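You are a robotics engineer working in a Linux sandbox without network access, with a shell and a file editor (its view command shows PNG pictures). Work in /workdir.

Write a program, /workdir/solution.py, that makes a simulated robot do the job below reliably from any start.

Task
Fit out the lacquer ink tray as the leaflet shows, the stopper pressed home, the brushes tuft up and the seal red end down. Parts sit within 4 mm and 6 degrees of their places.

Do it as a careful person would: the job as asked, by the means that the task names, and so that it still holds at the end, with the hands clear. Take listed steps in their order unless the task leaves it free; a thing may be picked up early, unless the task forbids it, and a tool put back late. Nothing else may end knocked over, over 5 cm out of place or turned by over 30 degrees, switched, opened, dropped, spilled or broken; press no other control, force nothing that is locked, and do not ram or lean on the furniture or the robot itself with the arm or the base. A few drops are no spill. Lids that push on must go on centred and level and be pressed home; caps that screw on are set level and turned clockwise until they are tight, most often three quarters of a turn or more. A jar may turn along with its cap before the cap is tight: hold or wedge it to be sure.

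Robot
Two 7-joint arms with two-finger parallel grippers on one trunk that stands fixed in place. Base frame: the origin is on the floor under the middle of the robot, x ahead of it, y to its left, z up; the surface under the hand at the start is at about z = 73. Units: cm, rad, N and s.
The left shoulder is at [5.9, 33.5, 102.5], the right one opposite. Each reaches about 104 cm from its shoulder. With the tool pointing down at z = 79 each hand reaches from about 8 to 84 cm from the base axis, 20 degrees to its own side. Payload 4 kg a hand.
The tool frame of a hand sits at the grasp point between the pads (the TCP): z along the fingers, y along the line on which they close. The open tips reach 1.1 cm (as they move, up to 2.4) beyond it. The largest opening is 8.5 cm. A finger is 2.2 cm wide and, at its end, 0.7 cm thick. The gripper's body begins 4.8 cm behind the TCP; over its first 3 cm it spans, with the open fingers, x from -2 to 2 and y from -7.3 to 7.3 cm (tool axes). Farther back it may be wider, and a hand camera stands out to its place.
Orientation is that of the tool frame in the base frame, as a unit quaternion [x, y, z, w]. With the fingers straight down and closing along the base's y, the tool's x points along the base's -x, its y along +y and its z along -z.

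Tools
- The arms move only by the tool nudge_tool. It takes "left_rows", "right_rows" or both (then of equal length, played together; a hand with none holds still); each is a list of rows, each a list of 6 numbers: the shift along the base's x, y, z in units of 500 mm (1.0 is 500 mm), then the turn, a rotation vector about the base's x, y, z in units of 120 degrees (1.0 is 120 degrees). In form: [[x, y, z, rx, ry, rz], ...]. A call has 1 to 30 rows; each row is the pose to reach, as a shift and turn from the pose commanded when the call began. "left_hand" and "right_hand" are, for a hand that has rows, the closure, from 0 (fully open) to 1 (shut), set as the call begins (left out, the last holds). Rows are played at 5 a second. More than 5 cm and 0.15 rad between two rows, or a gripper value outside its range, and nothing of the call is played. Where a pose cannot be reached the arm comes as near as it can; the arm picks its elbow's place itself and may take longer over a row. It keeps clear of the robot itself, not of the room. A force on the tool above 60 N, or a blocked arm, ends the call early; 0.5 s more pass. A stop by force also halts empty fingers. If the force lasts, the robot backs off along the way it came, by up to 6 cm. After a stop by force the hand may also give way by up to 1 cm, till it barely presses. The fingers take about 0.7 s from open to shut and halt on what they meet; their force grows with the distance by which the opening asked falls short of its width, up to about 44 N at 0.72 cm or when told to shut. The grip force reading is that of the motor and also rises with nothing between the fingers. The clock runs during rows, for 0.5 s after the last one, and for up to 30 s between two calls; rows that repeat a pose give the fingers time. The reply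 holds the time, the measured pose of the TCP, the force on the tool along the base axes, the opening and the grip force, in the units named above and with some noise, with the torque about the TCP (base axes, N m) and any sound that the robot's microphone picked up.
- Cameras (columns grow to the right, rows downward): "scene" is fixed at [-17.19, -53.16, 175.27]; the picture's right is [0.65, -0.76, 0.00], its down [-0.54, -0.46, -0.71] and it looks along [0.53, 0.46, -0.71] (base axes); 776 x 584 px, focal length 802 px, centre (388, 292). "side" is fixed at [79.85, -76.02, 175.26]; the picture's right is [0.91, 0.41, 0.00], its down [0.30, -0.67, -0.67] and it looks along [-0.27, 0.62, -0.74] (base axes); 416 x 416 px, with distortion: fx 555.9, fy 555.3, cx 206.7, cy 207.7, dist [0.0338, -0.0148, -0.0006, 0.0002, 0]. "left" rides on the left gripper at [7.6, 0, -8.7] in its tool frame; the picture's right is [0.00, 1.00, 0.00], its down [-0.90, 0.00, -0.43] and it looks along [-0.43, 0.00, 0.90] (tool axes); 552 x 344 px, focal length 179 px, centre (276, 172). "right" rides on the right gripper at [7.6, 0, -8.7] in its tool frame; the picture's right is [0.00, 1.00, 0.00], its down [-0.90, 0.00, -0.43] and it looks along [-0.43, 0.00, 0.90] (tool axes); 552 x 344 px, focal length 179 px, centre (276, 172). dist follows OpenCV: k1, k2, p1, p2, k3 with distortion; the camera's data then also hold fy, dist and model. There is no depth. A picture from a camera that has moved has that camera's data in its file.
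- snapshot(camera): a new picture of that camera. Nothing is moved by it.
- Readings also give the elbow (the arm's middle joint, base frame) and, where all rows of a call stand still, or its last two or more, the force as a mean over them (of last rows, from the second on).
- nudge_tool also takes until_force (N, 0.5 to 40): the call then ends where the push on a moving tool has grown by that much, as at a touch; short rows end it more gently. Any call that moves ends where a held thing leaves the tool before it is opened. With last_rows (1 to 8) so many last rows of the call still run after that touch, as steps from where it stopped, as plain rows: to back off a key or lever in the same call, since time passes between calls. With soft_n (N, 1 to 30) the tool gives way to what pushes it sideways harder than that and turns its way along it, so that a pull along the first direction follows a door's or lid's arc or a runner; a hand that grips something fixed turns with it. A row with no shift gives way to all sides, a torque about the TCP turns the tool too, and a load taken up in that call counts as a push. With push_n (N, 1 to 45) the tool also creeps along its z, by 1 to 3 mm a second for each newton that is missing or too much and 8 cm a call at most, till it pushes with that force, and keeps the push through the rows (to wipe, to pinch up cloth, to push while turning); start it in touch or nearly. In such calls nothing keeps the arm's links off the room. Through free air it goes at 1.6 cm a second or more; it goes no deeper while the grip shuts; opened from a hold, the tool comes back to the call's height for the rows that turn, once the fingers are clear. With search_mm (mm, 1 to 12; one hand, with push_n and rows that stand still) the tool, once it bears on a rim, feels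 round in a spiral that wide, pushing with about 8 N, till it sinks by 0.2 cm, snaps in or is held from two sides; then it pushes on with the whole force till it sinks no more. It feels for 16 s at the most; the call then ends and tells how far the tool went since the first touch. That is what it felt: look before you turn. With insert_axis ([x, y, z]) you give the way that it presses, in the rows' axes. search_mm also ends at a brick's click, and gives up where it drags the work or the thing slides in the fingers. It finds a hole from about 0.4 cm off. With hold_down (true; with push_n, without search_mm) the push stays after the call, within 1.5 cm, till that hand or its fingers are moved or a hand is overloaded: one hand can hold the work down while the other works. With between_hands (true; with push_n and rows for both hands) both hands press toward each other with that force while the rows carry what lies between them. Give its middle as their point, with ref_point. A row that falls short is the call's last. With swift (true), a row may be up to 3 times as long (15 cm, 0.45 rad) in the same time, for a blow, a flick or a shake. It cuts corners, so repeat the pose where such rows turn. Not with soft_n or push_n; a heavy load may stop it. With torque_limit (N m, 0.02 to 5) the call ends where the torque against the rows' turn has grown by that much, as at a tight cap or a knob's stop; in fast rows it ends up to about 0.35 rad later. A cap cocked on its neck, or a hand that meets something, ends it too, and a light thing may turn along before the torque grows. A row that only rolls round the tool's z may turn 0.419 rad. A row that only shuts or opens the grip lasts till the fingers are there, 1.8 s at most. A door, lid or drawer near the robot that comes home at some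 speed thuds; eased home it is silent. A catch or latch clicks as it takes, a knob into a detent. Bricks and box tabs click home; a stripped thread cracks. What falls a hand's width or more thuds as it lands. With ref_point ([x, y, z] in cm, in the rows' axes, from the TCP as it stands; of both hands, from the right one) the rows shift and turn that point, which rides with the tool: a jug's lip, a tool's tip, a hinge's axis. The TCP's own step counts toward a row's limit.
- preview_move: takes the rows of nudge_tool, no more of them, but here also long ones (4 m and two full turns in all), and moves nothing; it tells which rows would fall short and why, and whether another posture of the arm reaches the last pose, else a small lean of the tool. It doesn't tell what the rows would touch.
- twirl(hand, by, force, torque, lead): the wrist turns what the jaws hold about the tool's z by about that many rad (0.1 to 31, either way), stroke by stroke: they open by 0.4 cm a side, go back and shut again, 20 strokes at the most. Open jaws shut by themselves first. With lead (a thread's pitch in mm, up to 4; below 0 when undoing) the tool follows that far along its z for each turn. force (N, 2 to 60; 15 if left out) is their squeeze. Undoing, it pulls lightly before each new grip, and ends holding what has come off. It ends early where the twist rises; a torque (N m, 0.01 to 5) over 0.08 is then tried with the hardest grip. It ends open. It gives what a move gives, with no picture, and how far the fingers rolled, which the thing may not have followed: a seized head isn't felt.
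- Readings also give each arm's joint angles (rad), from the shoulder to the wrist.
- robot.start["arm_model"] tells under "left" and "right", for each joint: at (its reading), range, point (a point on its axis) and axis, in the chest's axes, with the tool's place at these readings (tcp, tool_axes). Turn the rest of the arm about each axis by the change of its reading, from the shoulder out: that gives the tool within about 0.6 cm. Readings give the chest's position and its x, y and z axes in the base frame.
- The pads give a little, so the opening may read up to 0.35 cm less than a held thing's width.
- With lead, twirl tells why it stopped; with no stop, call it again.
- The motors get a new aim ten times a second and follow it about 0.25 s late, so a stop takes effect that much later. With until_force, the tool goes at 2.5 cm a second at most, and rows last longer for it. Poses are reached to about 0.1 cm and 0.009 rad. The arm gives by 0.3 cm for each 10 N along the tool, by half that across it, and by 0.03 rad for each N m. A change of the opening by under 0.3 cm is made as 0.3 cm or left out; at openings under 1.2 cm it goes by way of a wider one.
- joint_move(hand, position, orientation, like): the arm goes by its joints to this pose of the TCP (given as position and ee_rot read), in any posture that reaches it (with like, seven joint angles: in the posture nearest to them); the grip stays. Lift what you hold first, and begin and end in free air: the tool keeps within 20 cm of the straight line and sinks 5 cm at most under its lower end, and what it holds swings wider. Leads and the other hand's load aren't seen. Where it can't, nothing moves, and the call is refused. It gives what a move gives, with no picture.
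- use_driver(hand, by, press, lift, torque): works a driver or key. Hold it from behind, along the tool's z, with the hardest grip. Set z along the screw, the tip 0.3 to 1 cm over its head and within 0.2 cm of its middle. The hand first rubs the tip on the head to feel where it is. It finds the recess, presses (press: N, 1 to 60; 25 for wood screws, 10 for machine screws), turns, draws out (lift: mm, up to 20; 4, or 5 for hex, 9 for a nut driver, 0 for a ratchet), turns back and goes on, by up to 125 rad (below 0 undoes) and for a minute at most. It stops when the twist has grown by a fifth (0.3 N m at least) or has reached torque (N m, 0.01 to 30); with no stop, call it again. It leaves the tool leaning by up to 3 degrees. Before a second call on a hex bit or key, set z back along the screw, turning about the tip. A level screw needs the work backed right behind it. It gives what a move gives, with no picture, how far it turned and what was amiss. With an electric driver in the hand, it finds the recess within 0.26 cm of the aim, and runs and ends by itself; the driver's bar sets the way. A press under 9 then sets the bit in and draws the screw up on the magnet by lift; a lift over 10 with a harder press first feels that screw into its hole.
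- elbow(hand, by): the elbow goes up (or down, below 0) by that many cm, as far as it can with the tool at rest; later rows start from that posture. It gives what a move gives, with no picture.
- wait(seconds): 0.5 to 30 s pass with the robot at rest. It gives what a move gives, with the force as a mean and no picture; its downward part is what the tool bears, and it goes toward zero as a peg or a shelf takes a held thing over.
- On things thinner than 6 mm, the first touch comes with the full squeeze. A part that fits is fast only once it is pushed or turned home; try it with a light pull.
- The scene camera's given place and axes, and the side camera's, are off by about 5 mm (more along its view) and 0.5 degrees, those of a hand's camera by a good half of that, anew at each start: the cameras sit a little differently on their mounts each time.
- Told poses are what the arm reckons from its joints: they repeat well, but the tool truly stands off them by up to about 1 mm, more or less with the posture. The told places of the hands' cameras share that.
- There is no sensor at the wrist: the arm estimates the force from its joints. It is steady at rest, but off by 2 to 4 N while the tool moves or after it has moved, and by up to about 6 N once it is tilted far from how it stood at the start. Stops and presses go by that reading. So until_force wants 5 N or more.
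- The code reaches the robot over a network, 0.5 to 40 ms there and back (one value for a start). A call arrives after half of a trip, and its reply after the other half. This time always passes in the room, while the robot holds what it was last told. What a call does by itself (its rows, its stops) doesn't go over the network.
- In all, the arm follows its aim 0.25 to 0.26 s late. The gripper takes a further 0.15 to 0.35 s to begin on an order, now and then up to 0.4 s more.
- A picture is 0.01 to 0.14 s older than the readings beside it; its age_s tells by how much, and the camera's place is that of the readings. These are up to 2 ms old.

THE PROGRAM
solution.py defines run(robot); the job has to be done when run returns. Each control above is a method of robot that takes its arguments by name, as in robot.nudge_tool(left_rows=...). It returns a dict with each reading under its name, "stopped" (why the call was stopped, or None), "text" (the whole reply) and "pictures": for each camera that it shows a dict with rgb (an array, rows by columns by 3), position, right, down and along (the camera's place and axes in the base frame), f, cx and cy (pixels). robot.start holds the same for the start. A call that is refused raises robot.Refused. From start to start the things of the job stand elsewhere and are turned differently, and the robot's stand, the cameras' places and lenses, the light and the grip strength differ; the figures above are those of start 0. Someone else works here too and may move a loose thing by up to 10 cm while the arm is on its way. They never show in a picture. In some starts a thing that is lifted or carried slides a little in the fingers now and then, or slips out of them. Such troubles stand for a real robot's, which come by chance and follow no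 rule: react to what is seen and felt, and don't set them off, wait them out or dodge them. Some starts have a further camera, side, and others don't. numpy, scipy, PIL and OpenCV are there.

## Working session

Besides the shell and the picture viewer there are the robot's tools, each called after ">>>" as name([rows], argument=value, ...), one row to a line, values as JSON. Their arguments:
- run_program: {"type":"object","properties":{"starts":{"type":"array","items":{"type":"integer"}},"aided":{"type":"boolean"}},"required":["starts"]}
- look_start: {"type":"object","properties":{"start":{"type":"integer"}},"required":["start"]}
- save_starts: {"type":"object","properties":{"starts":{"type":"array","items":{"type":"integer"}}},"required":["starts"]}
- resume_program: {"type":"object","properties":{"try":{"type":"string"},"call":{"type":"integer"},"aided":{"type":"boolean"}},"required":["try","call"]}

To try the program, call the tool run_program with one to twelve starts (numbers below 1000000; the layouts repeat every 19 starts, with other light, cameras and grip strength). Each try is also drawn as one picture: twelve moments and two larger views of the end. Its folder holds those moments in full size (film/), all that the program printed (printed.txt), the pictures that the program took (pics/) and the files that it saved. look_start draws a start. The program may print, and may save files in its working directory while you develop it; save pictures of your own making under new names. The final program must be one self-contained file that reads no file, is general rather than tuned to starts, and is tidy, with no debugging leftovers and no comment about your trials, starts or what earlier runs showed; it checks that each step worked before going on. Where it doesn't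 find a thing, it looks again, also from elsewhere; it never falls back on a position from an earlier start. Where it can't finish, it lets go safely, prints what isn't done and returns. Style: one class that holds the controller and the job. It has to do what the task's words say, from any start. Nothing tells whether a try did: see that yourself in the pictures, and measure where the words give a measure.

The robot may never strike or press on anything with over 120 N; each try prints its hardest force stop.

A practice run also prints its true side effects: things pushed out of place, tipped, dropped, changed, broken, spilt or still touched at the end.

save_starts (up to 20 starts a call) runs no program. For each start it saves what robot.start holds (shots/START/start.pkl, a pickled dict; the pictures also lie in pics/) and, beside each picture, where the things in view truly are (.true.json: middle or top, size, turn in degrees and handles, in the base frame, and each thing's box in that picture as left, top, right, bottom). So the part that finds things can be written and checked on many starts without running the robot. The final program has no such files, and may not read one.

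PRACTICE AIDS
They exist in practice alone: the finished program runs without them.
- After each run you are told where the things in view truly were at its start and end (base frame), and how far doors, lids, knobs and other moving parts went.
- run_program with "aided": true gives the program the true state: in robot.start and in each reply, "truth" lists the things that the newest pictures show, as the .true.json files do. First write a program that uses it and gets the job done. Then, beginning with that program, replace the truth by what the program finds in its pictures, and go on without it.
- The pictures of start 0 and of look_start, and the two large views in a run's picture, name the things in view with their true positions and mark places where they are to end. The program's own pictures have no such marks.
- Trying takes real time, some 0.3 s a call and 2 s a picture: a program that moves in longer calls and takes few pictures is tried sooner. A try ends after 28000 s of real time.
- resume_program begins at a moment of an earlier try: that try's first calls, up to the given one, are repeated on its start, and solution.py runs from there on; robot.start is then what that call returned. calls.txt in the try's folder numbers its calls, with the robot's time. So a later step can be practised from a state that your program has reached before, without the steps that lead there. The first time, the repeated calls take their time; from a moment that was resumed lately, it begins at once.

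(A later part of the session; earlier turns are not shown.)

```bash
cd /workdir && ls && wc -l src/*.py && cat src/a_geometry.py
```

```text
colours.pkl
dev.py
exp_base.py
mont.py
mounts.pkl
o1.txt
o2.txt
old
pics
runs
shots
solution.py
src
start0
t_b.py
t_cal.py
t_ev.py
t_find.py
truth.py
util.py
v
  281 src/a_geometry.py
  183 src/b_models.py
  135 src/c_vision.py
  207 src/d_finder.py
   83 src/f_job.py
  889 total
"""Fits out the lacquer ink tray as its leaflet shows.

Every part is modelled by convex solids and found by fitting that model to pictures of the hand
cameras. A planner picks a grasp that is clear both where the part lies and where it belongs,
each part is set in by touch, and every step is checked before the next one begins.
Lengths are in cm, angles in degrees unless said otherwise, and a pose is a 4 x 4 matrix.
"""
import itertools
from types import SimpleNamespace

import cv2
import numpy as np
from scipy.spatial.transform import Rotation


# ---------------------------------------------------------------------------------- geometry

def shift(x=0.0, y=0.0, z=0.0):
    pose = np.eye(4)
    pose[:3, 3] = x, y, z
    return pose


def turn(axis, degrees):
    pose = np.eye(4)
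    i, j = {"x": (1, 2), "y": (2, 0), "z": (0, 1)}[axis]
    cos, sin = np.cos(np.radians(degrees)), np.sin(np.radians(degrees))
    pose[i, i], pose[i, j], pose[j, i], pose[j, j] = cos, -sin, sin, cos
    return pose


def rigid(steps):
    """Poses from six numbers each: a shift and a rotation vector (rad)."""
    steps = np.asarray(steps, float)
    poses = np.zeros(steps.shape[:-1] + (4, 4))
    poses[..., :3, :3] = Rotation.from_rotvec(steps[..., 3:]).as_matrix()
    poses[..., :3, 3] = steps[..., :3]
    poses[..., 3, 3] = 1.0
    return poses


def stepped(pose, steps, about=None):
    """The pose shifted along the base axes and turned about a point, its origin by default."""
    about = pose[:3, 3] if about is None else about
    return shift(*about) @ rigid(steps) @ shift(*-about) @ pose


def difference(start, end):
    """The step that leads from one pose to another."""
    rotation = Rotation.from_matrix(end[:3, :3] @ start[:3, :3].T)
    return np.r_[end[:3, 3] - start[:3, 3], rotation.as_rotvec()]


def inverse(pose):
    return np.linalg.inv(pose)


def carry(pose, points):
    """Points taken through one pose, or through each of a stack of poses."""
    moved = points @ np.swapaxes(pose[..., :3, :3], -1, -2)
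    return moved + (pose[:, None, :3, 3] if pose.ndim > 2 and points.ndim > 1 else pose[..., :3, 3])


def unit(vectors):
    return vectors / np.maximum(np.linalg.norm(vectors, axis=-1, keepdims=True), 1e-9)


def angle(one, other):
    return np.degrees(np.arccos(np.clip(unit(one) @ unit(other), -1.0, 1.0)))


def prism(lower, upper, material):
    """The convex solid between two rings of corners, each running counter-clockwise."""
    corners = np.vstack([lower, upper]).astype(float)
    lower, upper = np.split(corners, 2)
    sides = np.cross(np.roll(lower + upper, -1, 0) - lower - upper, upper - lower)
    top = np.cross(lower[1] - lower[0], lower[2] - lower[1])
    normals = unit(np.vstack([sides, top, -top]))
    return SimpleNamespace(corners=corners, normals=normals, material=material,
                           offsets=(corners @ normals.T).max(0))


def box(xs, ys, zs, material):
    ring = [(xs[0], ys[0]), (xs[1], ys[0]), (xs[1], ys[1]), (xs[0], ys[1])]
    return prism([(*p, zs[0]) for p in ring], [(*p, zs[1]) for p in ring], material)


def block(width, length, zs, material, at=(0.0, 0.0)):
    return box(at[0] + np.array([-0.5, 0.5]) * width, at[1] + np.array([-0.5, 0.5]) * length,
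               zs, material)


def drum(radii, zs, material, at=(0.0, 0.0)):
    """An upright cylinder, or with two radii a cone."""
    radii = np.broadcast_to(radii, 2)
    count = 24 if radii.max() > 1.0 else 16
    phase = np.arange(count) * 2 * np.pi / count
    ring = np.c_[np.cos(phase), np.sin(phase), np.zeros(count)] / np.cos(np.pi / count) ** 0.5
    return prism(*(ring * r + (*at, z) for r, z in zip(radii, zs)), material)


def wedge(xs, ring, material):
    """A solid with this outline in y and z."""
    return prism(*([(x, *p) for p in ring] for x in xs), material)


def hoop(inner, outer, zs, material, count=20):
    """A round wall, made of straight pieces."""
    pieces = []
    for a, b in zip(range(count), range(1, count + 1)):
        ring = [r * np.exp(2j * np.pi * k / count) / np.cos(np.pi / count) ** 0.5
                for r, k in ((inner, a), (outer, a), (outer, b), (inner, b))]
        pieces.append(prism(*([(p.real, p.imag, z) for p in ring] for z in zs), material))
    return pieces


def placed(pose, solids):
    result = []
    for solid in solids:
        normals = solid.normals @ pose[:3, :3].T
        result.append(SimpleNamespace(corners=carry(pose, solid.corners), normals=normals,
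                                      offsets=solid.offsets + normals @ pose[:3, 3],
                                      material=solid.material))
    return result


def clearance(points, solids, limit=3.0):
    """How far each point is from the solids, up to a limit; below 0 it is inside one."""
    result = np.full(len(points), float(limit))
    low, high = points.min(0) - limit, points.max(0) + limit
    for solid in solids:
        if (solid.corners.max(0) > low).all() and (solid.corners.min(0) < high).all():
            result = np.minimum(result, (solid.normals @ points.T - solid.offsets[:, None]).max(0))
    return result


def strike(solid, origin, rays):
    """How far along each ray the solid is met (inf for a miss), and on which face."""
    slope = (solid.normals @ rays.T) + 1e-12
    reach = (solid.offsets - solid.normals @ origin)[:, None] / slope
    enter = np.where(slope < 0, reach, -np.inf)
    near, far = enter.max(0), np.where(slope > 0, reach, np.inf).min(0)
    return np.where((near < far) & (near > 0), near, np.inf), enter.argmax(0)


def edge_points(solids, spacing):
    """Points along all edges of the solids, with the direction and the length that each stands for."""
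    rows = []
    for solid in solids:
        lower, upper = np.split(solid.corners, 2)
        for a, b in zip(np.vstack([lower, upper, lower]),
                        np.vstack([np.roll(lower, -1, 0), np.roll(upper, -1, 0), upper])):
            length = np.linalg.norm(b - a)
            if length > 0.04:
                count = int(length / spacing + 0.987)
                for share in (np.arange(count) + 0.5) / count:
                    rows.append([*(a + share * (b - a)), *((b - a) / length), length / count])
    rows = np.array(rows)
    rows = rows[clearance(rows[:, :3], solids) > -0.004]
    return SimpleNamespace(points=rows[:, :3], along=rows[:, 3:6], length=rows[:, 6])


def face_points(solids, spacing):
    """Points spread evenly over the outside of the solids, with their normals and materials."""
    rows = []
    for solid in solids:
        lower, upper = np.split(solid.corners, 2)
        sides = np.stack([lower, np.roll(lower, -1, 0), np.roll(upper, -1, 0), upper], 1)
        for ring, normal in zip([*sides, upper, lower], solid.normals):
            rows += [[*ring[0], *(b - ring[0]), *(c - b), *normal, MATERIALS.index(solid.material)]
                     for b, c in zip(ring[1:], ring[2:])]
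    rows = np.array(rows)
    counts = np.linalg.norm(np.cross(rows[:, 3:6], rows[:, 6:9]), axis=1) / (2 * spacing ** 2)
    numbers = np.arange(int(counts.sum())) + 0.5
    pick = np.searchsorted(counts.cumsum(), numbers)
    rows, out = rows[pick], np.sqrt((counts.cumsum()[pick] - numbers) / counts[pick])[:, None]
    points = rows[:, :3] + out * (rows[:, 3:6] + (numbers * 0.618034 % 1)[:, None] * rows[:, 6:9])
    bare = clearance(points + 0.001 * rows[:, 9:12], solids) > 0
    return SimpleNamespace(points=points[bare], normals=rows[bare, 9:12], materials=rows[bare, 12].astype(int),
                           area=spacing ** 2)


def model_of(solids, spacing):
    corners = np.vstack([solid.corners for solid in solids])
    return SimpleNamespace(solids=solids, corners=corners, middle=(corners.min(0) + corners.max(0)) / 2,
                           size=np.ptp(corners, axis=0), edges=edge_points(solids, spacing),
                           faces=face_points(solids, spacing))


# A relief is a map of the greatest height of the solids over each cell of the working area.
CELL, RELIEF_ORIGIN, RELIEF_SHAPE = 0.1, np.array([10.0, -70.0]), np.array([1000, 1400])


def relief_of(solids, onto=None):
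    relief = np.zeros(RELIEF_SHAPE, np.float32) if onto is None else onto.copy()
    for solid in solids:
        low, high = cells(solid.corners.min(0)), cells(solid.corners.max(0)) + 1
        xs, ys = (RELIEF_ORIGIN[k] + CELL * (np.arange(low[k], high[k], dtype=np.float32) + 0.5) for k in (0, 1))
        top, bottom = np.inf, -np.inf
        for (nx, ny, nz), offset in zip(solid.normals, solid.offsets):
            level = ((offset - nx * xs)[:, None] - ny * ys) / (nz if abs(nz) > 1e-4 else 1e-4)
            top, bottom = (top, np.maximum(bottom, level)) if nz < -1e-4 else (np.minimum(top, level), bottom)
        window = relief[low[0]:high[0], low[1]:high[1]]
        window[:] = np.where(top > bottom, np.maximum(window, top), window)
    return relief


def cells(points):
    return np.clip(((points[..., :2] - RELIEF_ORIGIN) / CELL).astype(int), 0, RELIEF_SHAPE - 1)


def heights(relief, points):
    index = cells(points)
    return relief[index[..., 0], index[..., 1]]


def headroom(relief, points):
    """How far each set of points can sink before it meets the relief."""
    return (points[..., 2] - heights(relief, points)).min(-1)


def widened(relief, margin):
    """The relief with everything grown sideways by the margin, or below 0 shrunk."""
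    width = 2 * round(abs(margin) / CELL) + 1
    return (cv2.dilate if margin > 0 else cv2.erode)(relief, np.ones((width, width), np.uint8))


# ------------------------------------------------------------------------------------ the arms

SIDE = {"left": 1.0, "right": -1.0}
SHOULDER = np.array([6.0, 33.0, 102.48])
UPPER_ARM, FOREARM, WRIST = 42.08, 31.43, 30.95
LINK_OFFSETS = 1.18, -1.29
JOINT_LIMITS = np.array([[-3.05, -2.2, -3.05, 0.035, -3.05, -2.04, -3.05],
                         [3.05, 2.2, 3.05, 2.53, 3.05, 2.04, 3.05]])
SWIVELS = np.radians(np.arange(-20, 71, 10.0))
DOWN = np.diag([-1.0, 1.0, -1.0, 1.0])


def mirrored(hand, pose):
    """The right arm is the mirror image of the left one."""
    mirror = np.diag([1.0, SIDE[hand], 1.0, 1.0])
    return mirror @ pose @ mirror


def postures(hand, tools):
    """For each pose of the tool the most comfortable joint angles, and how awkward even these are."""
    tools = mirrored(hand, tools)[..., None, :3, :]
    up, tool_x, tool_z = np.array([0.0, 0.0, 1.0]), tools[..., 0], tools[..., 2]
    line = aim = tools[..., 3] - WRIST * tool_z - SHOULDER + np.zeros((len(SWIVELS), 1))
    for _ in range(3):
        span = np.linalg.norm(aim, axis=-1, keepdims=True)
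        way = aim / span
        outward = unit(np.cross(up, way))
        bulge = np.cos(SWIVELS)[:, None] * np.cross(way, outward) + np.sin(SWIVELS)[:, None] * outward
        cosine = np.clip((UPPER_ARM ** 2 + span ** 2 - FOREARM ** 2) / (2 * UPPER_ARM * span), -1, 0.9999)
        upper = cosine * way + np.sqrt(1 - cosine ** 2) * bulge
        fore = unit(aim - UPPER_ARM * upper)
        axis2, axis4 = unit(np.cross(up, upper)), unit(np.cross(bulge, way))
        aim = line - LINK_OFFSETS[0] * axis2 - LINK_OFFSETS[1] * axis4
    axis6 = unit(np.cross(fore, tool_z))
    axis6 *= np.where((axis6 * axis4).sum(-1, keepdims=True) < 0, -1, 1)

    def swing(a, b, axis):
        return np.arctan2((np.cross(a, b) * axis).sum(-1), (a * b).sum(-1))

    joints = np.stack([-np.arctan2(upper[..., 1], upper[..., 0]), np.arccos(upper[..., 2]),
                       swing(axis2, axis4, upper), swing(upper, fore, axis4),
                       swing(axis4, axis6, fore), swing(fore, tool_z, axis6),
                       swing(np.cross(axis6, tool_z), -tool_x, tool_z)], -1)
    room = np.minimum(joints - JOINT_LIMITS[0], JOINT_LIMITS[1] - joints)
    cost = (0.5 * (SWIVELS - 0.35) ** 2 + 6 * (np.maximum(0.45 - room, 0) ** 2).sum(-1)
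            + 6 * np.maximum(0.3 - joints[..., 1], 0) ** 2 + 6 * np.maximum(0.45 - abs(joints[..., 5]), 0) ** 2
            + 0.5 * np.maximum(abs(joints[..., 4]) - 1.0, 0) ** 2)
    cost[(room.min(-1) < 0.1) | (span[..., 0] > UPPER_ARM + FOREARM - 0.7) | (joints[..., 1] < 0.1)] = np.inf
    return np.take_along_axis(joints, cost.argmin(-1)[..., None, None], -2)[..., 0, :], cost.min(-1)


def upright(x, y, z, yaw=0.0, lean=0.0):
    """A pose of the tool that points down, leaning away from its camera's side by the lean."""
    return shift(x, y, z) @ turn("z", yaw) @ turn("y", -lean) @ DOWN
```

```bash
cd /workdir && cat src/b_models.py
```

```text
# ------------------------------------------------------------------------------------- models
# The tray's frame has its origin on the board under the tray's middle, x to the right and y away
# from the robot. A part's frame has its origin under the part's middle.

TABLE_HEIGHT, BOARD, FLOOR, WALL = 73.0, 0.9, 0.6, 2.0
SLOT_X, SLOT_Y = -2.4, 2.5
HOLE_DEPTH = 2.8

# How each material looks beside the board: its brightness, redness and yellowness (all logarithmic),
# and the spreads of its brightness, saturation and hue.
COLOURS = {
    "other": (0.0, 0.1, 0.1, 0.9, 0.35, 0.3),
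    "board": (0.0, 0.14, 0.19, 0.22, 0.04, 0.016),
    "table": (0.5, 0.09, 0.21, 0.25, 0.06, 0.018),
    "paper": (0.5, 0.01, 0.0, 0.4, 0.08, 0.05),
    "gripper": (-0.65, 0.01, -0.01, 0.6, 0.07, 0.08),
    "lacquer": (-1.0, 0.11, 0.01, 0.45, 0.16, 0.08),
    "red lacquer": (-0.46, 0.87, 0.09, 0.3, 0.2, 0.05),
    "beech": (0.0, 0.26, 0.39, 0.28, 0.06, 0.02),
    "paulownia": (0.25, 0.09, 0.22, 0.28, 0.05, 0.02),
    "stone": (-0.45, 0.14, -0.09, 0.45, 0.04, 0.055),
    "wood": (0.1, 0.25, 0.36, 0.5, 0.075, 0.022),
    "white": (0.36, 0.001, 0.0, 0.35, 0.05, 0.05),
    "paste": (-0.59, 1.0, 0.04, 0.25, 0.12, 0.05),
    "cobalt": (-0.25, -0.22, -0.45, 0.25, 0.13, 0.05),
    "copper": (-0.11, 0.49, 0.38, 0.42, 0.15, 0.045),
    "hole": (-1.6, 0.3, 0.15, 0.35, 0.17, 0.12),
    "brass": (-0.2, 0.23, 0.75, 0.45, 0.22, 0.04),
    "vermilion": (-0.3, 0.83, 0.17, 0.35, 0.18, 0.09),
    "walnut": (-0.65, 0.28, 0.23, 0.33, 0.09, 0.04),
    "ebony": (-0.9, 0.18, 0.2, 0.35, 0.1, 0.04),
    "horn": (-1.0, 0.16, 0.13, 0.4, 0.12, 0.06),
    "jade": (0.05, -0.21, 0.24, 0.28, 0.05, 0.055),
    "bamboo": (0.05, 0.2, 0.47, 0.25, 0.06, 0.022),
}
MATERIALS = list(COLOURS)
BOARD_COLOUR = -1.15, 0.26, 0.25
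RACK_BASE = block(17.0, 3.0, (0.0, 0.4), "beech", (23.0, 14.0))


def tray_solids():
    """The floor, the walls, and the linings that have the slots for the dividers."""
    height, slot = (FLOOR, WALL - 0.05), 0.35
    solids = [box((-9.3, 9.3), (-9.5, 9.5), (0.0, FLOOR), "lacquer"),
              box((-8.6, 8.6), (-8.8, 8.8), (0.1, FLOOR + 0.002), "red lacquer")]
    solids += [box(xs, (-9.5, 9.5), height, "lacquer") for xs in ((-9.3, -8.9), (8.5, 9.3))]
    solids += [box((-9.3, 9.3), ys, height, "lacquer") for ys in ((-9.5, -9.1), (9.1, 9.5))]
    solids.append(box((4.1, 4.5), (-8.7, 8.7), height, "lacquer"))
    for ys in ((-9.2, -8.7), (8.7, 9.2)):
        solids += [box(xs, ys, height, "lacquer") for xs in ((-8.5, SLOT_X - slot), (SLOT_X + slot, 8.5))]
    for xs in ((-9.0, -8.5), (3.7, 4.2)):
        solids += [box(xs, ys, height, "lacquer") for ys in ((-9.2, SLOT_Y - slot), (SLOT_Y + slot, 9.2))]
    return solids


def fixture_solids():
    """The board's rack, cleats and stopper block."""
    solids = [block(17.0, 3.0, (0.0, 3.2), "beech", (23.0, 14.0)),
              block(1.8, 1.8, (0.0, 1.2), "beech", (-27.6, 15.0))]
    solids += [block(4.0, 0.6, (0.0, 0.8), "beech", (-17.0, y)) for y in (8.5, 13.5)]
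    solids += [block(2.4, 0.4, (0.0, 0.5), "beech", (x * reach, y + side))
               for y, reach in ((14.0, 4.5), (18.0, 7.1)) for x in (-1, 1) for side in (-0.55, 0.55)]
    return solids


def ground_solids():
    """The board, the table, and the room that the leaflet takes."""
    return [box((-33.0, 33.0), (-12.0, 20.0), (-BOARD, 0.0), "board"),
            box((-80.0, 39.0), (-16.0, 44.0), (-4.0, -BOARD), "table"),
            wedge((-21.0, 21.0), [(22.1, -BOARD), (41.5, -BOARD), (38.0, 25.6), (37.2, 25.6)], "paper")]


def gripper_solids(gap):
    """The gripper and the wrist in the tool's frame; the two pads come first."""
    tip, half = fingertip(gap), gap / 2
    outline = [(-1.1, tip - 3.75), (1.1, tip - 3.75), (1.1, tip - 0.4), (0.7, tip), (-0.7, tip), (-1.1, tip - 0.4)]
    knuckle = (5.9 + 0.16 * gap, -5.8 - 0.3 * gap)
    finger = [prism(*([(x, y, z) for x, z in outline] for y in (half + 0.7, half)), "gripper"),
              box((-0.8, 0.8), (half + 0.7, half + 1.3), (tip - 4.2, tip - 0.6), "gripper"),
              wedge((-1.4, 1.4), [(half + 0.1, tip - 4.9), (half + 3.0, tip - 4.9), (half + 2.9, tip - 3.7),
                                  (half + 1.2, tip - 2.9), (half + 0.1, tip - 3.7)], "gripper"),
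              wedge((-1.95, 1.95), [(0.6, -9.0), (knuckle[0], knuckle[1] - 1.0), (knuckle[0], knuckle[1] + 0.5),
                                    (half + 2.9, tip - 4.2), (half + 0.1, tip - 3.9), (0.6, -5.5)], "gripper")]
    pairs = zip(finger, placed(turn("z", 180), finger))
    return [solid for pair in pairs for solid in pair] + [
        prism([(-3.1, -4.2, -9.5), (3.1, -4.2, -9.5), (3.1, 4.2, -9.5), (-3.1, 4.2, -9.5)],
              [(-2.0, -3.2, -4.8), (2.0, -3.2, -4.8), (2.0, 3.2, -4.8), (-2.0, 3.2, -4.8)], "gripper"),
        drum(3.9, (-24.0, -9.5), "gripper"), drum(5.2, (-37.0, -24.0), "gripper"),
        box((3.7, 9.5), (-1.3, 1.3), (-11.8, -7.7), "gripper"),
        box((3.0, 7.4), (-4.6, 4.6), (-16.0, -13.5), "gripper"),
        box((-5.6, -3.1), (-1.5, 1.5), (-11.3, -7.8), "gripper")]


def fingertip(gap):
    """How far the fingers reach beyond the tool's point at this opening."""
    return np.sqrt(5.71 ** 2 - (gap / 2 - 0.49) ** 2) - 3.2


def pinch(width, xs, zs, frame=np.eye(4), span=(-30.0, 30.0)):
    """Two sides of a part that the pads can take, closing along the frame's y.

    They bear on the rectangle of xs and zs, and must themselves stay within the span of z.
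    """
    return SimpleNamespace(width=width, xs=xs, zs=zs, frame=frame, span=span)


def kit():
    """The tray and its parts, in the order in which they are looked for.

    A part has its seat in the frame of its host, goes in by its depth, and is the same after
    1 / turns of a full turn. It can lie in any of its attitudes, the usual one first, and is easily
    taken for its twins. The fingers should take it near its balance point, the more so the heavier it is.
    """
    def part(solids, host, seat, depth, turns, pinches, attitudes=(), twins=(), heft=0.15, balance=None, spacing=0.3):
        model = model_of(solids, spacing)
        middle = shift(*model.middle)
        return SimpleNamespace(
            **vars(model), host=host, seat=seat, depth=depth, pinches=pinches, heft=heft,
            symmetries=np.array([turn("z", 360 * k / turns) for k in range(turns)]), attitudes=[np.eye(4), *attitudes],
            twins=[middle @ twin @ inverse(middle) for twin in twins],
            balance=model.middle if balance is None else np.array([0.0, 0.0, balance]))

    def divider(length, notch_at, bridge, seat, turns):
        solids = [box((-length / 2, notch_at - 0.36), (-0.29, 0.29), (0.0, 1.4), "paulownia"),
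                  box((notch_at + 0.36, length / 2), (-0.29, 0.29), (0.0, 1.4), "paulownia"),
                  block(0.74, 0.58, bridge, "paulownia", (notch_at, 0.0))]
        return part(solids, "tray", seat, 1.4, turns, [pinch(0.6, (-length / 2, length / 2), (0.0, 1.4))],
                    [turn("x", 90)], flips, heft=0.3)

    def dish(floor, inner, zs, material, seat_x, turns, **more):
        walls = [box(xs, (-5.28, 5.28), zs, material) for xs in ((-2.77, -inner[0]), (inner[0], 2.77))]
        walls += [box((-inner[0], inner[0]), ys, zs, material) for ys in ((-5.28, -inner[1]), (inner[1], 5.28))]
        return part([floor, *walls], "tray", shift(seat_x, -3.25, FLOOR), 1.4, turns,
                    [pinch(5.58, (-5.28, 5.28), (0.0, zs[1]), across)], spacing=0.4, **more)

    def brush(radius, ferrule, length, material, seat_y):
        belly = ferrule + 1.3 + (length - ferrule - 1.3) * 0.4
        solids = [drum(radius, (0.0, ferrule), material), drum(radius + 0.04, (ferrule, ferrule + 1.3), "horn"),
                  drum(radius, (ferrule + 1.3, belly), "white"), drum((radius, 0.08), (belly, length), "white")]
        return part(solids, "stand", shift(0, seat_y, 3.6 - HOLE_DEPTH), HOLE_DEPTH, 24,
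                    [pinch(2 * radius, (0.0, 0.0), (0.0, ferrule), span=(0.0, ferrule))], [turn("y", 90)],
                    balance=6.0, spacing=0.45)

    across, flips = turn("z", 90), [turn(axis, 180) for axis in "zxy"]
    basin = wedge((-2.2, 2.2), [(-4.7, 0.0), (4.7, 0.0), (4.7, 1.3), (1.7, 2.2), (-4.7, 2.2)], "stone")
    spout = placed(shift(1.6, 0.0, 2.15) @ turn("y", 40), [drum((0.24, 0.15), (0.0, 1.45), "copper")])
    holes = [block(1.7, 1.7, (3.59, 3.603), "hole", (0.0, -6.3))]
    holes += [drum(radius, (3.59, 3.603), "hole", (0.0, y)) for radius, y in ((0.63, 6.3), (0.53, 2.1), (0.43, -2.1))]
    return {
        "tray": part(tray_solids(), None, None, 0.0, 1, [], spacing=0.7),
        "stand": part([block(3.76, 17.0, (0.0, 3.6), "walnut"), *holes], "tray", shift(6.5, 0, FLOOR), 1.4, 1,
                      [pinch(3.8, (-8.5, 8.5), (0.0, 3.6), across)], twins=flips[:1], heft=0.5, spacing=0.4),
        "inkstone": dish(basin, (2.2, 4.7), (0.0, 2.48), "stone", 0.8, 1, twins=flips[:1], heft=1.2),
        "rest": dish(block(5.54, 10.56, (0.0, 1.9), "wood"), (1.25, 4.37), (1.9, 2.38), "wood", -5.6, 2, heft=0.5),
        "pot": part([drum(2.6, (0.1, 1.4), "white"), drum(2.3, (0.0, 0.1), "white"), drum(2.1, (1.3, 1.403), "paste"),
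                     *hoop(2.1, 2.6, (1.4, 2.47), "white")], "tray", shift(-5.6, 5.75, FLOOR), 1.4, 24,
                    [pinch(5.2, (0.0, 0.0), (0.1, 2.47))], heft=0.5),
        "lid": part([drum((1.9, 2.05), (0.0, 0.5), "white"), drum(2.6, (0.5, 0.8), "cobalt"),
                     drum((2.6, 0.73), (0.8, 1.28), "cobalt"), drum(0.73, (1.28, 2.5), "white")],
                    "pot", shift(z=1.97), 0.5, 24, [pinch(1.48, (0.0, 0.0), (1.3, 2.5), span=(1.35, 30.0))], heft=0.5),
        "dropper": part([drum(2.5, (0.0, 2.15), "copper"), drum((2.45, 0.8), (2.15, 2.5), "copper"),
                         drum(0.8, (2.5, 3.5), "copper"), drum(0.4, (3.49, 3.503), "hole"), *spout],
                        "tray", shift(0.8, 5.75, FLOOR), 1.4, 1,
                        [pinch(1.6, (0.0, 0.0), (2.5, 3.5), turn("z", yaw), (2.6, 30.0)) for yaw in (0, -30, 30)],
                        heft=0.5, balance=2.0, spacing=0.25),
        "seal": part([block(1.58, 1.58, (0.003, 6.2), "jade"), block(1.5, 1.5, (0.0, 0.03), "paste")],
                     "stand", shift(0, -6.3, 3.6 - HOLE_DEPTH), HOLE_DEPTH, 4, [pinch(1.6, (-0.8, 0.8), (0.0, 6.2))],
                     [turn("y", 90)], flips[1:2], spacing=0.25),
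        "ink stick": part([block(2.18, 8.38, (0.0, 1.49), "vermilion")], "rest", shift(z=1.9), 0.5, 1,
                          [pinch(2.2, (-4.19, 4.19), (0.0, 1.49), across),
                           pinch(1.5, (-4.19, 4.19), (-1.09, 1.09), shift(z=0.745) @ across @ turn("x", 90))],
                          [turn("y", 90), turn("x", 90)], flips, heft=0.3),
        "bamboo brush": brush(0.6, 13.3, 19.1, "bamboo", 6.3),
        "black brush": brush(0.5, 12.2, 17.4, "ebony", 2.1),
        "red brush": brush(0.4, 11.2, 15.7, "vermilion", -2.1),
        "long divider": divider(17.98, SLOT_Y, (0.7, 1.4), shift(SLOT_X, 0, FLOOR) @ turn("z", 90), 1),
        "short divider": divider(12.78, 0.0, (0.0, 0.7), shift(SLOT_X, SLOT_Y, FLOOR), 2),
        "stopper": part([drum(0.35, (0.0, 0.9), "brass"), drum(0.75, (0.9, 1.1), "brass"), drum(0.65, (1.1, 2.35), "brass")],
                        "dropper", shift(z=2.6), 0.9, 24, [pinch(1.3, (0.0, 0.0), (1.3, 2.1), span=(1.0, 30.0))],
                        [turn("y", -94)], flips[1:2], balance=1.7, spacing=0.14),
    }
```

```bash
cd /workdir && cat src/c_vision.py src/d_finder.py
```

```text
# ------------------------------------------------------------------------------------- seeing

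DARK, EDGE_NOISE, EDGE_CONTRAST = 0.12, 0.06, 0.07


def view_of(picture):
    """A picture with its camera, its colours and the strength of its edges in each direction."""
    told = shift(*picture["position"])
    told[:3, :3] = Rotation.from_matrix(np.array([picture[key] for key in ("right", "down", "along")]).T).as_matrix()
    image = cv2.GaussianBlur(np.float32(picture["rgb"]) / 255, (0, 0), 0.6)
    colours = cv2.transform(np.log(cv2.GaussianBlur(image, (0, 0), 0.6) + 0.04),
                            np.array([[1 / 3, 1 / 3, 1 / 3], [1, -1, 0], [0, 1, -1]]))
    x, y = (cv2.Sobel(np.log(image + DARK), -1, k, 1 - k) / 8 for k in (1, 0))
    return SimpleNamespace(told=told, pose=told, focal=picture["f"], shape=image.shape[:2],
                           centre=np.array([picture["cx"], picture["cy"]]) - 0.5, image=image, colours=colours,
                           tensor=np.dstack([(x * x).sum(2), (y * y).sum(2), (x * y).sum(2)]), features=None, layers={})


def project(view, points, pose=np.eye(4)):
    """The pixels of these points, and their depths."""
    local = carry(np.float32(inverse(view.pose) @ pose), np.float32(points))
    depth = np.maximum(local[..., 2], 0.05)
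    return view.centre + view.focal * local[..., :2] / depth[..., None], depth


def render(view, solids):
    """The depth and the material that the view would show, at half its resolution."""
    size = np.array(view.shape[::-1]) // 2
    depth, material = np.full(size[::-1], 999.0, np.float32), np.zeros(size[::-1], np.uint8)
    for solid in solids:
        pixels, depths = project(view, solid.corners)
        low = np.clip(np.floor(pixels.min(0) / 2), 0, size).astype(int)
        high = np.clip(np.ceil(pixels.max(0) / 2) + 1, 0, size).astype(int)
        if depths.max() < 0.1 or (high <= low).any():
            continue
        window = np.s_[low[1]:high[1], low[0]:high[0]]
        rows, columns = 2 * np.mgrid[window] + 0.5
        rays = np.stack([columns - view.centre[0], rows - view.centre[1], np.full(rows.shape, view.focal)], -1)
        reach = strike(solid, view.pose[:3, 3], rays.reshape(-1, 3) @ view.pose[:3, :3].T / view.focal)[0]
        nearer = reach.reshape(rows.shape) < depth[window]
        depth[window][nearer] = reach[nearer.ravel()]
        material[window][nearer] = MATERIALS.index(solid.material)
    return depth, material


def sample(image, pixels, blend=cv2.INTER_LINEAR):
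    """The picture's values between its pixels."""
    flat = pixels.reshape(-1, pixels.shape[-2], 2).astype(np.float32)
    values = cv2.remap(image, flat, None, blend, borderMode=cv2.BORDER_REPLICATE)
    return values.reshape(pixels.shape[:-1] + image.shape[2:])


def outline(model, pose, eye):
    """Which of the model's edge points show from this place as a border, a fold or a change of colour."""
    eye = carry(inverse(pose), eye)
    points = model.edges.points
    rays = points - eye
    distance = np.linalg.norm(rays, axis=1)
    across = unit(np.cross(rays, model.edges.along))
    rays = unit(np.vstack([rays, rays + 0.012 * across, rays - 0.012 * across]))
    reach, normal, material = np.full(len(rays), 1e3), np.zeros_like(rays), np.zeros(len(rays), int)
    for solid in model.solids:
        met, face = strike(solid, eye, rays)
        nearer = met < reach
        reach[nearer], normal[nearer] = met[nearer], solid.normals[face[nearer]]
        material[nearer] = MATERIALS.index(solid.material)
    reach, normal, material = (np.split(values, 3) for values in (reach, normal, material))
    border = (np.maximum(*reach[1:]) > distance + 0.4) & (abs(reach[1] - reach[2]) > 0.4)
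    return (reach[0] > distance - 0.05) & (border | (material[1] != material[2]) | ((normal[1] * normal[2]).sum(1) < 0.8) & (reach[1] < 1e3))


def unhidden(cover, pixels, depths):
    """Whether the points lie in the picture and before all else that it shows."""
    return depths < sample(cover, pixels / 2 - 0.25, cv2.INTER_NEAREST)


def edge_terms(sight, model, pose, reach):
    """Looks across each edge of the model for the edge in the picture.

    Returns rows of: the edge point, how its pixel moves with it, the way to the edge found and its weight.
    """
    view = sight.view
    shown = outline(model, pose, view.pose[:3, 3])
    points, along = carry(pose, model.edges.points[shown]), model.edges.along[shown] @ pose[:3, :3].T
    pixels, depths = project(view, points)
    free = unhidden(sight.cover, pixels, depths)
    if not free.any():
        return np.zeros((0, 8))
    points, pixels, depths = points[free], pixels[free], depths[free]
    run = (project(view, points + 0.01 * along[free])[0] - pixels) * 100 * model.edges.length[shown][free, None]
    tangent = unit(run)
    normal = tangent[:, ::-1] * (1, -1)
    offsets = np.arange(-reach - 1, reach + 1.1, 0.5)
    lines = pixels[:, None] + offsets[:, None] * normal[:, None]
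    profile = sum(sample(view.image, lines + side * tangent[:, None]) for side in (-1, 0, 1)) / 3
    slope = np.linalg.norm(profile[:, 2:] - profile[:, :-2], axis=2)
    before, here, after = slope[:, :-2], slope[:, 1:-1], slope[:, 2:]
    contrast = here / (profile[:, 2:-2].mean(2) + DARK) * (here >= before) * (here > after)
    pick = np.arange(len(points)), (np.sqrt(contrast) * np.exp(-(offsets[2:-2] / reach) ** 2)).argmax(1)
    way = offsets[2:-2][pick[1]] + 0.25 * (after - before)[pick] / np.maximum((2 * here - before - after)[pick], 1e-6)
    weight = contrast[pick] ** 2 / (contrast[pick] ** 2 + EDGE_NOISE ** 2) * np.minimum(np.linalg.norm(run, axis=1) / 3, 1.0)
    lean = ((pixels - view.centre) * normal).sum(1, keepdims=True) / view.focal
    gradient = np.c_[normal, -lean] @ view.pose[:3, :3].T * (view.focal / depths[:, None])
    return np.c_[points, gradient, np.clip(way, -reach, reach), weight]


def robust_step(matrix, offsets, weights, stiffness, strain, scale):
    """The step that explains the offsets, outliers aside, against springs to the expected pose."""
    step = np.zeros(matrix.shape[1])
    for _ in range(4):
        weight = weights / (1 + ((offsets - matrix @ step) / scale) ** 2) ** 2
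        information = matrix.T @ (matrix * weight[:, None]) + stiffness
        step = np.linalg.solve(information, matrix.T @ (weight * offsets) - stiffness @ strain)
    return step


def springs(spread, axes=np.eye(3)):
    """The stiffness for a pose known to within these spreads (cm and degrees) along these axes."""
    frame = np.kron(np.eye(2), axes)
    return frame @ np.diag((np.asarray(spread, float) * np.repeat([1.0, np.pi / 180], 3)) ** -2) @ frame.T


def align(sights, model, pose, stiffness, reaches=(4, 3, 2, 2), expected=None, about=None):
    """The pose at which the model's edges lie on those of the pictures."""
    expected = pose if expected is None else expected
    middle = shift(*(model.middle if about is None else about))
    for reach in reaches:
        terms = np.vstack([edge_terms(sight, model, pose, reach) for sight in sights])
        centre = (pose @ middle)[:3, 3]
        strain = difference(expected @ middle, pose @ middle)
        levers = np.c_[terms[:, 3:6], np.cross(terms[:, :3] - centre, terms[:, 3:6])]
        pose = stepped(pose, robust_step(levers, terms[:, 6], terms[:, 7], stiffness, strain, reach / 2), centre)
    return pose


def likelihood(features, material):
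    """The logarithm of how well each colour fits the material."""
    mean, spread = np.split(np.array(COLOURS[material]), 2)
    red, yellow = unit(mean[1:])
    whiten = np.array([[1, 0, 0], [0, red, yellow], [0, -yellow, red]]) / spread[:, None]
    scores = cv2.transform(features, np.c_[whiten, -whiten @ mean] / 2)
    return -3.5 * cv2.log(cv2.transform(scores * scores, np.ones((1, 4)))) - np.float32(np.log(spread.prod()))


def lighting(view, expected, usual):
    """The colour that the light gives the board at each pixel, told from the bare board and table nearby."""
    means = np.float32([colour[:3] for colour in COLOURS.values()])
    colours = view.colours[::4, ::4] - means[expected[::2, ::2]] + means[1]
    field = np.broadcast_to(np.float32(usual), colours.shape)
    for tolerance, reach in ((2.0, 40), (1.0, 9)):
        misfit = (((colours - field) / (0.4, 0.04, 0.05) / tolerance) ** 2).sum(2, keepdims=True)
        weight = np.float32(np.isin(expected[::2, ::2, None], (1, 2)) / (1 + misfit) ** 2)
        sums = cv2.GaussianBlur(np.dstack([weight * (colours - field), weight]), (0, 0), reach)
        field = field + sums[..., :3] / (sums[..., 3:] + 0.04)
    return cv2.resize(field, view.shape[::-1])


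def sight_of(view, layers, model, board_colour):
    """What a view tells about a model, given the rendered layers of everything else."""
    depths = np.stack([depth for depth, _ in layers])
    expected = np.take_along_axis(np.stack([material for _, material in layers]), depths.argmin(0)[None], 0)[0]
    cover = cv2.erode(depths.min(0), np.ones((3, 3))) + 0.3
    cover[[0, -1]] = cover[:, [0, -1]] = 0
    if view.features is None:
        view.features = view.colours - lighting(view, expected, board_colour) + np.float32(COLOURS["board"][:3])
        view.best = np.max([likelihood(view.features, material) for material in MATERIALS], 0)
    background = view.best - 2
    for index in np.unique(expected):
        region = cv2.resize(np.uint8(expected == index), view.shape[::-1], interpolation=cv2.INTER_NEAREST)
        region = cv2.dilate(region, np.ones((3, 3))) > 0
        known = likelihood(view.features[region][None], MATERIALS[index])[0] if index else view.best[region] - 0.5
        background[region] = np.maximum(background[region], known)
    evidence = {index: np.clip(likelihood(view.features, MATERIALS[index]) - background, -2, 2)
                for index in np.unique(model.faces.materials)}
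    return SimpleNamespace(view=view, cover=cover, evidence=evidence, expected=expected)


def exposed(model, pose, eye):
    """Which of the model's face points can be seen from this place."""
    eye = carry(inverse(pose), eye)
    rays = model.faces.points - eye
    shown = (rays * model.faces.normals).sum(1) < 0
    if len(model.solids) > 1:
        shown[shown] = np.min([strike(solid, eye, rays[shown])[0] for solid in model.solids], 0) > 0.995
    return shown


def witness(sight, model, pose):
    """The face and edge points that a view can tell about, for poses near this one."""
    eye = sight.view.pose[:3, 3]
    faces, edges = exposed(model, pose, eye), outline(model, pose, eye)
    return SimpleNamespace(sight=sight, weight=20 / max(np.linalg.norm(carry(pose, model.middle) - eye), 12),
                           points=model.faces.points[faces], normals=model.faces.normals[faces],
                           materials=model.faces.materials[faces], area=model.faces.area,
                           edges=model.edges.points[edges], runs=(model.edges.along * model.edges.length[:, None])[edges])


def support(witnesses, poses):
    """For each pose: the colour evidence and its area, and the length of edges found and looked for."""
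    totals = np.zeros((4, len(poses)))
    for each in witnesses:
        view, cover = each.sight.view, each.sight.cover
        if len(each.points):
            pixels, depths = project(view, each.points, poses)
            rays = unit(carry(inverse(poses), view.pose[:3, 3])[:, None] - each.points)
            area = each.weight * each.area * np.maximum((rays * each.normals).sum(-1), 0) * unhidden(cover, pixels, depths)
            for index in np.unique(each.materials):
                pick = each.materials == index
                totals[0] += (sample(each.sight.evidence[index], pixels[:, pick]) * area[:, pick]).sum(1)
            totals[1] += area.sum(1)
        if len(each.edges):
            pixels, depths = project(view, each.edges, poses)
            run = project(view, each.edges + 0.1 * each.runs, poses)[0] - pixels
            tensor, (x, y) = sample(view.tensor, pixels), np.moveaxis(unit(run), -1, 0)
            across = tensor[..., 0] * y * y + tensor[..., 1] * x * x - 2 * tensor[..., 2] * x * y
            along = tensor[..., 0] + tensor[..., 1] - across
            length = each.weight * np.linalg.norm(each.runs, axis=1) * unhidden(cover, pixels, depths)
            totals[2] += (length * across / (across + 3 * along + EDGE_CONTRAST ** 2)).sum(1)
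            totals[3] += length.sum(1)
    return totals


def merit(totals):
    return totals[0] + 1.5 * (totals[2] - 0.2 * totals[3])


def judge(sights, model, pose):
    return support([witness(sight, model, pose) for sight in sights], pose[None])[:, 0]


def quality(totals):
    """How well colours and edges bear a pose out, from about 0 for not at all to 1."""
    return (totals[0] / 2 + totals[2]) / (totals[1] + totals[3] + 1)


def clearest(sights, model, pose, count):
    """The sights that show most of the model."""
    def shown(sight):
        pixels, depths = project(sight.view, model.edges.points, pose)
        return (unhidden(sight.cover, pixels, depths) / depths).sum()

    return sorted(sights, key=shown, reverse=True)[:count]


def rested(model, poses, floors):
    """The poses raised or lowered until they bear on what is under them."""
    points = carry(poses, np.vstack([model.edges.points[::2], model.faces.points[::3]]))
    poses = poses.copy()
    poses[:, 2, 3] += np.clip(0, -headroom(floors[0], points), -headroom(floors[1], points))
    return poses


def leeway(model, distance):
    """The shifts and turns (rad) that each move the model by about this distance."""
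    arms = np.hypot(np.roll(model.size, 1), np.roll(model.size, 2)) / 2
    return np.r_[[distance] * 3, np.minimum(1.3 * distance / arms, 0.5 * distance)]


def polish(sights, model, pose, spread, floors=None, pivot=None, rounds=9):
    """Climbs to the pose that suits the pictures best, by ever narrower random trials."""
    random, root = np.random.default_rng(0), np.diag(spread)
    middle = shift(*model.middle) if pivot is None else pivot
    for count in range(rounds):
        if count % 3 == 0:
            witnesses = [witness(sight, model, pose) for sight in sights]
        steps = random.standard_normal((90, 6)) @ root.T
        steps[0] = 0
        trials = pose @ middle @ rigid(steps) @ inverse(middle)
        if floors is not None:
            trials = rested(model, trials, floors)
            steps[:, :3] = (inverse(pose @ middle) @ trials @ middle)[:, :3, 3]
        elite = steps[np.argsort(-merit(support(witnesses, trials)))[:14]]
        root = np.linalg.cholesky(0.7 * elite.T @ elite / len(elite) + 0.12 * root @ root.T)
        pose = pose @ middle @ rigid(elite.mean(0)) @ inverse(middle)
    return pose


def laid(model, attitude):
    """The attitude moved so that the model lies on the origin."""
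    return shift(*-carry(attitude, model.middle)[:2], -carry(attitude, model.corners)[:, 2].min()) @ attitude


def seeds(sights, model, attitudes, ground, area, count):
    """The likeliest places for a part that lies on the ground in one of these attitudes."""
    pitch = 0.4
    grid = np.stack(np.meshgrid(*(np.arange(low, high, pitch) for low, high in area), [0.0], indexing="ij"), -1)[:, :, 0]
    grid[..., 2] = heights(ground, grid)
    charts, scores = {}, []
    for attitude in attitudes:
        points = carry(attitude, model.faces.points - 0.1 * model.faces.normals)
        weights = np.clip(model.faces.normals @ attitude[2, :3] + 0.25, 0, 1)
        keys = np.c_[np.round(points[:, 2] / 1.2).astype(int), model.faces.materials]
        reach, total = int(np.abs(points[:, :2]).max() / pitch) + 1, 0
        for level, index in np.unique(keys[weights > 0], axis=0):
            if (level, index) not in charts:
                seen = [(sight, *project(sight.view, grid + (0, 0, 1.2 * level))) for sight in sights]
                charts[level, index] = np.float32(sum(
                    sample(sight.evidence[index], pixels) * unhidden(sight.cover, pixels, depths - 1) * 20 / np.maximum(depths, 12)
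                    for sight, pixels, depths in seen))
            kernel, pick = np.zeros((2 * reach + 1,) * 2, np.float32), (keys == (level, index)).all(1)
            np.add.at(kernel, tuple(np.round(points[pick, :2] / pitch).astype(int).T + reach), weights[pick])
            total = total + cv2.filter2D(charts[level, index], -1, kernel, borderType=cv2.BORDER_CONSTANT)
        scores.append(total - 0.6 * cv2.GaussianBlur(total, (0, 0), 1.5 / pitch))
    chosen, best, peaks = np.argmax(scores, 0), np.max(scores, 0), []
    best[abs(grid[..., 2] - TABLE_HEIGHT) > 10] = -np.inf
    for _ in range(count):
        peak = np.unravel_index(best.argmax(), best.shape)
        peaks.append(shift(*grid[peak]) @ attitudes[chosen[peak]])
        near = abs(carry(inverse(peaks[-1]), grid) - model.middle) < model.size / 2 + 1.0
        best[near.all(-1)] = -np.inf
    return peaks


def levelled(model, pose):
    """The pose turned about the model's middle into the nearest attitude in which it can lie."""
    ups = np.array([(attitude @ twin)[2, :3] for attitude in model.attitudes for twin in (np.eye(4), *model.twins)])
    if len(model.symmetries) > 4:
        bearing = np.degrees(np.arctan2(pose[2, 1], pose[2, 0]))
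        ups = carry(turn("z", bearing), np.c_[np.hypot(ups[:, 0], ups[:, 1]), 0 * ups[:, 2], ups[:, 2]])
    else:
        ups = carry(model.symmetries, ups).reshape(-1, 3)
    up = pose[:3, :3] @ ups[(ups @ pose[2, :3]).argmax()]
    lean = unit(np.cross(up, (0, 0, 1))) * np.arccos(min(up[2], 1.0))
    return stepped(pose, np.r_[0, 0, 0, lean], carry(pose, model.middle))


def calibrate(sights, model, guess):
    """The pose of a level thing and the error of a camera's mount that best explain that camera's views."""
    guess = shift(*guess[:2, 3], TABLE_HEIGHT + BOARD) @ turn("z", np.degrees(np.arctan2(guess[1, 0], guess[0, 0])))
    stiffness = np.zeros((12, 12))
    stiffness[:6, :6], stiffness[6:, 6:] = springs([3, 3, 0.03, 0.01, 0.01, 3]), springs([0.3] * 6)
    scale, matrices, offsets = np.sqrt(springs([0.06, 0.06, 0.06, 0.3, 0.3, 0.12])), [], []
    for sight in sights:
        seen = polish([sight], model, guess, np.array([0.5, 0.5, 0.3, 0.01, 0.01, 0.01]))
        seen = align([sight], model, seen, springs([0.5] * 3 + [1.0] * 3), (3, 2, 2))
        axes, arm = sight.view.told[:3, :3], guess[:3, 3] - sight.view.told[:3, 3]
        matrices.append(scale @ np.c_[np.eye(6), -np.block([[axes, np.cross(axes.T, arm).T], [0 * axes, axes]])])
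        offsets.append(scale @ difference(guess, seen))
    step = robust_step(np.vstack(matrices), np.concatenate(offsets), 1.0, stiffness, np.zeros(12), 6.0)
    return stepped(guess, step[:6]), rigid(step[6:])
```

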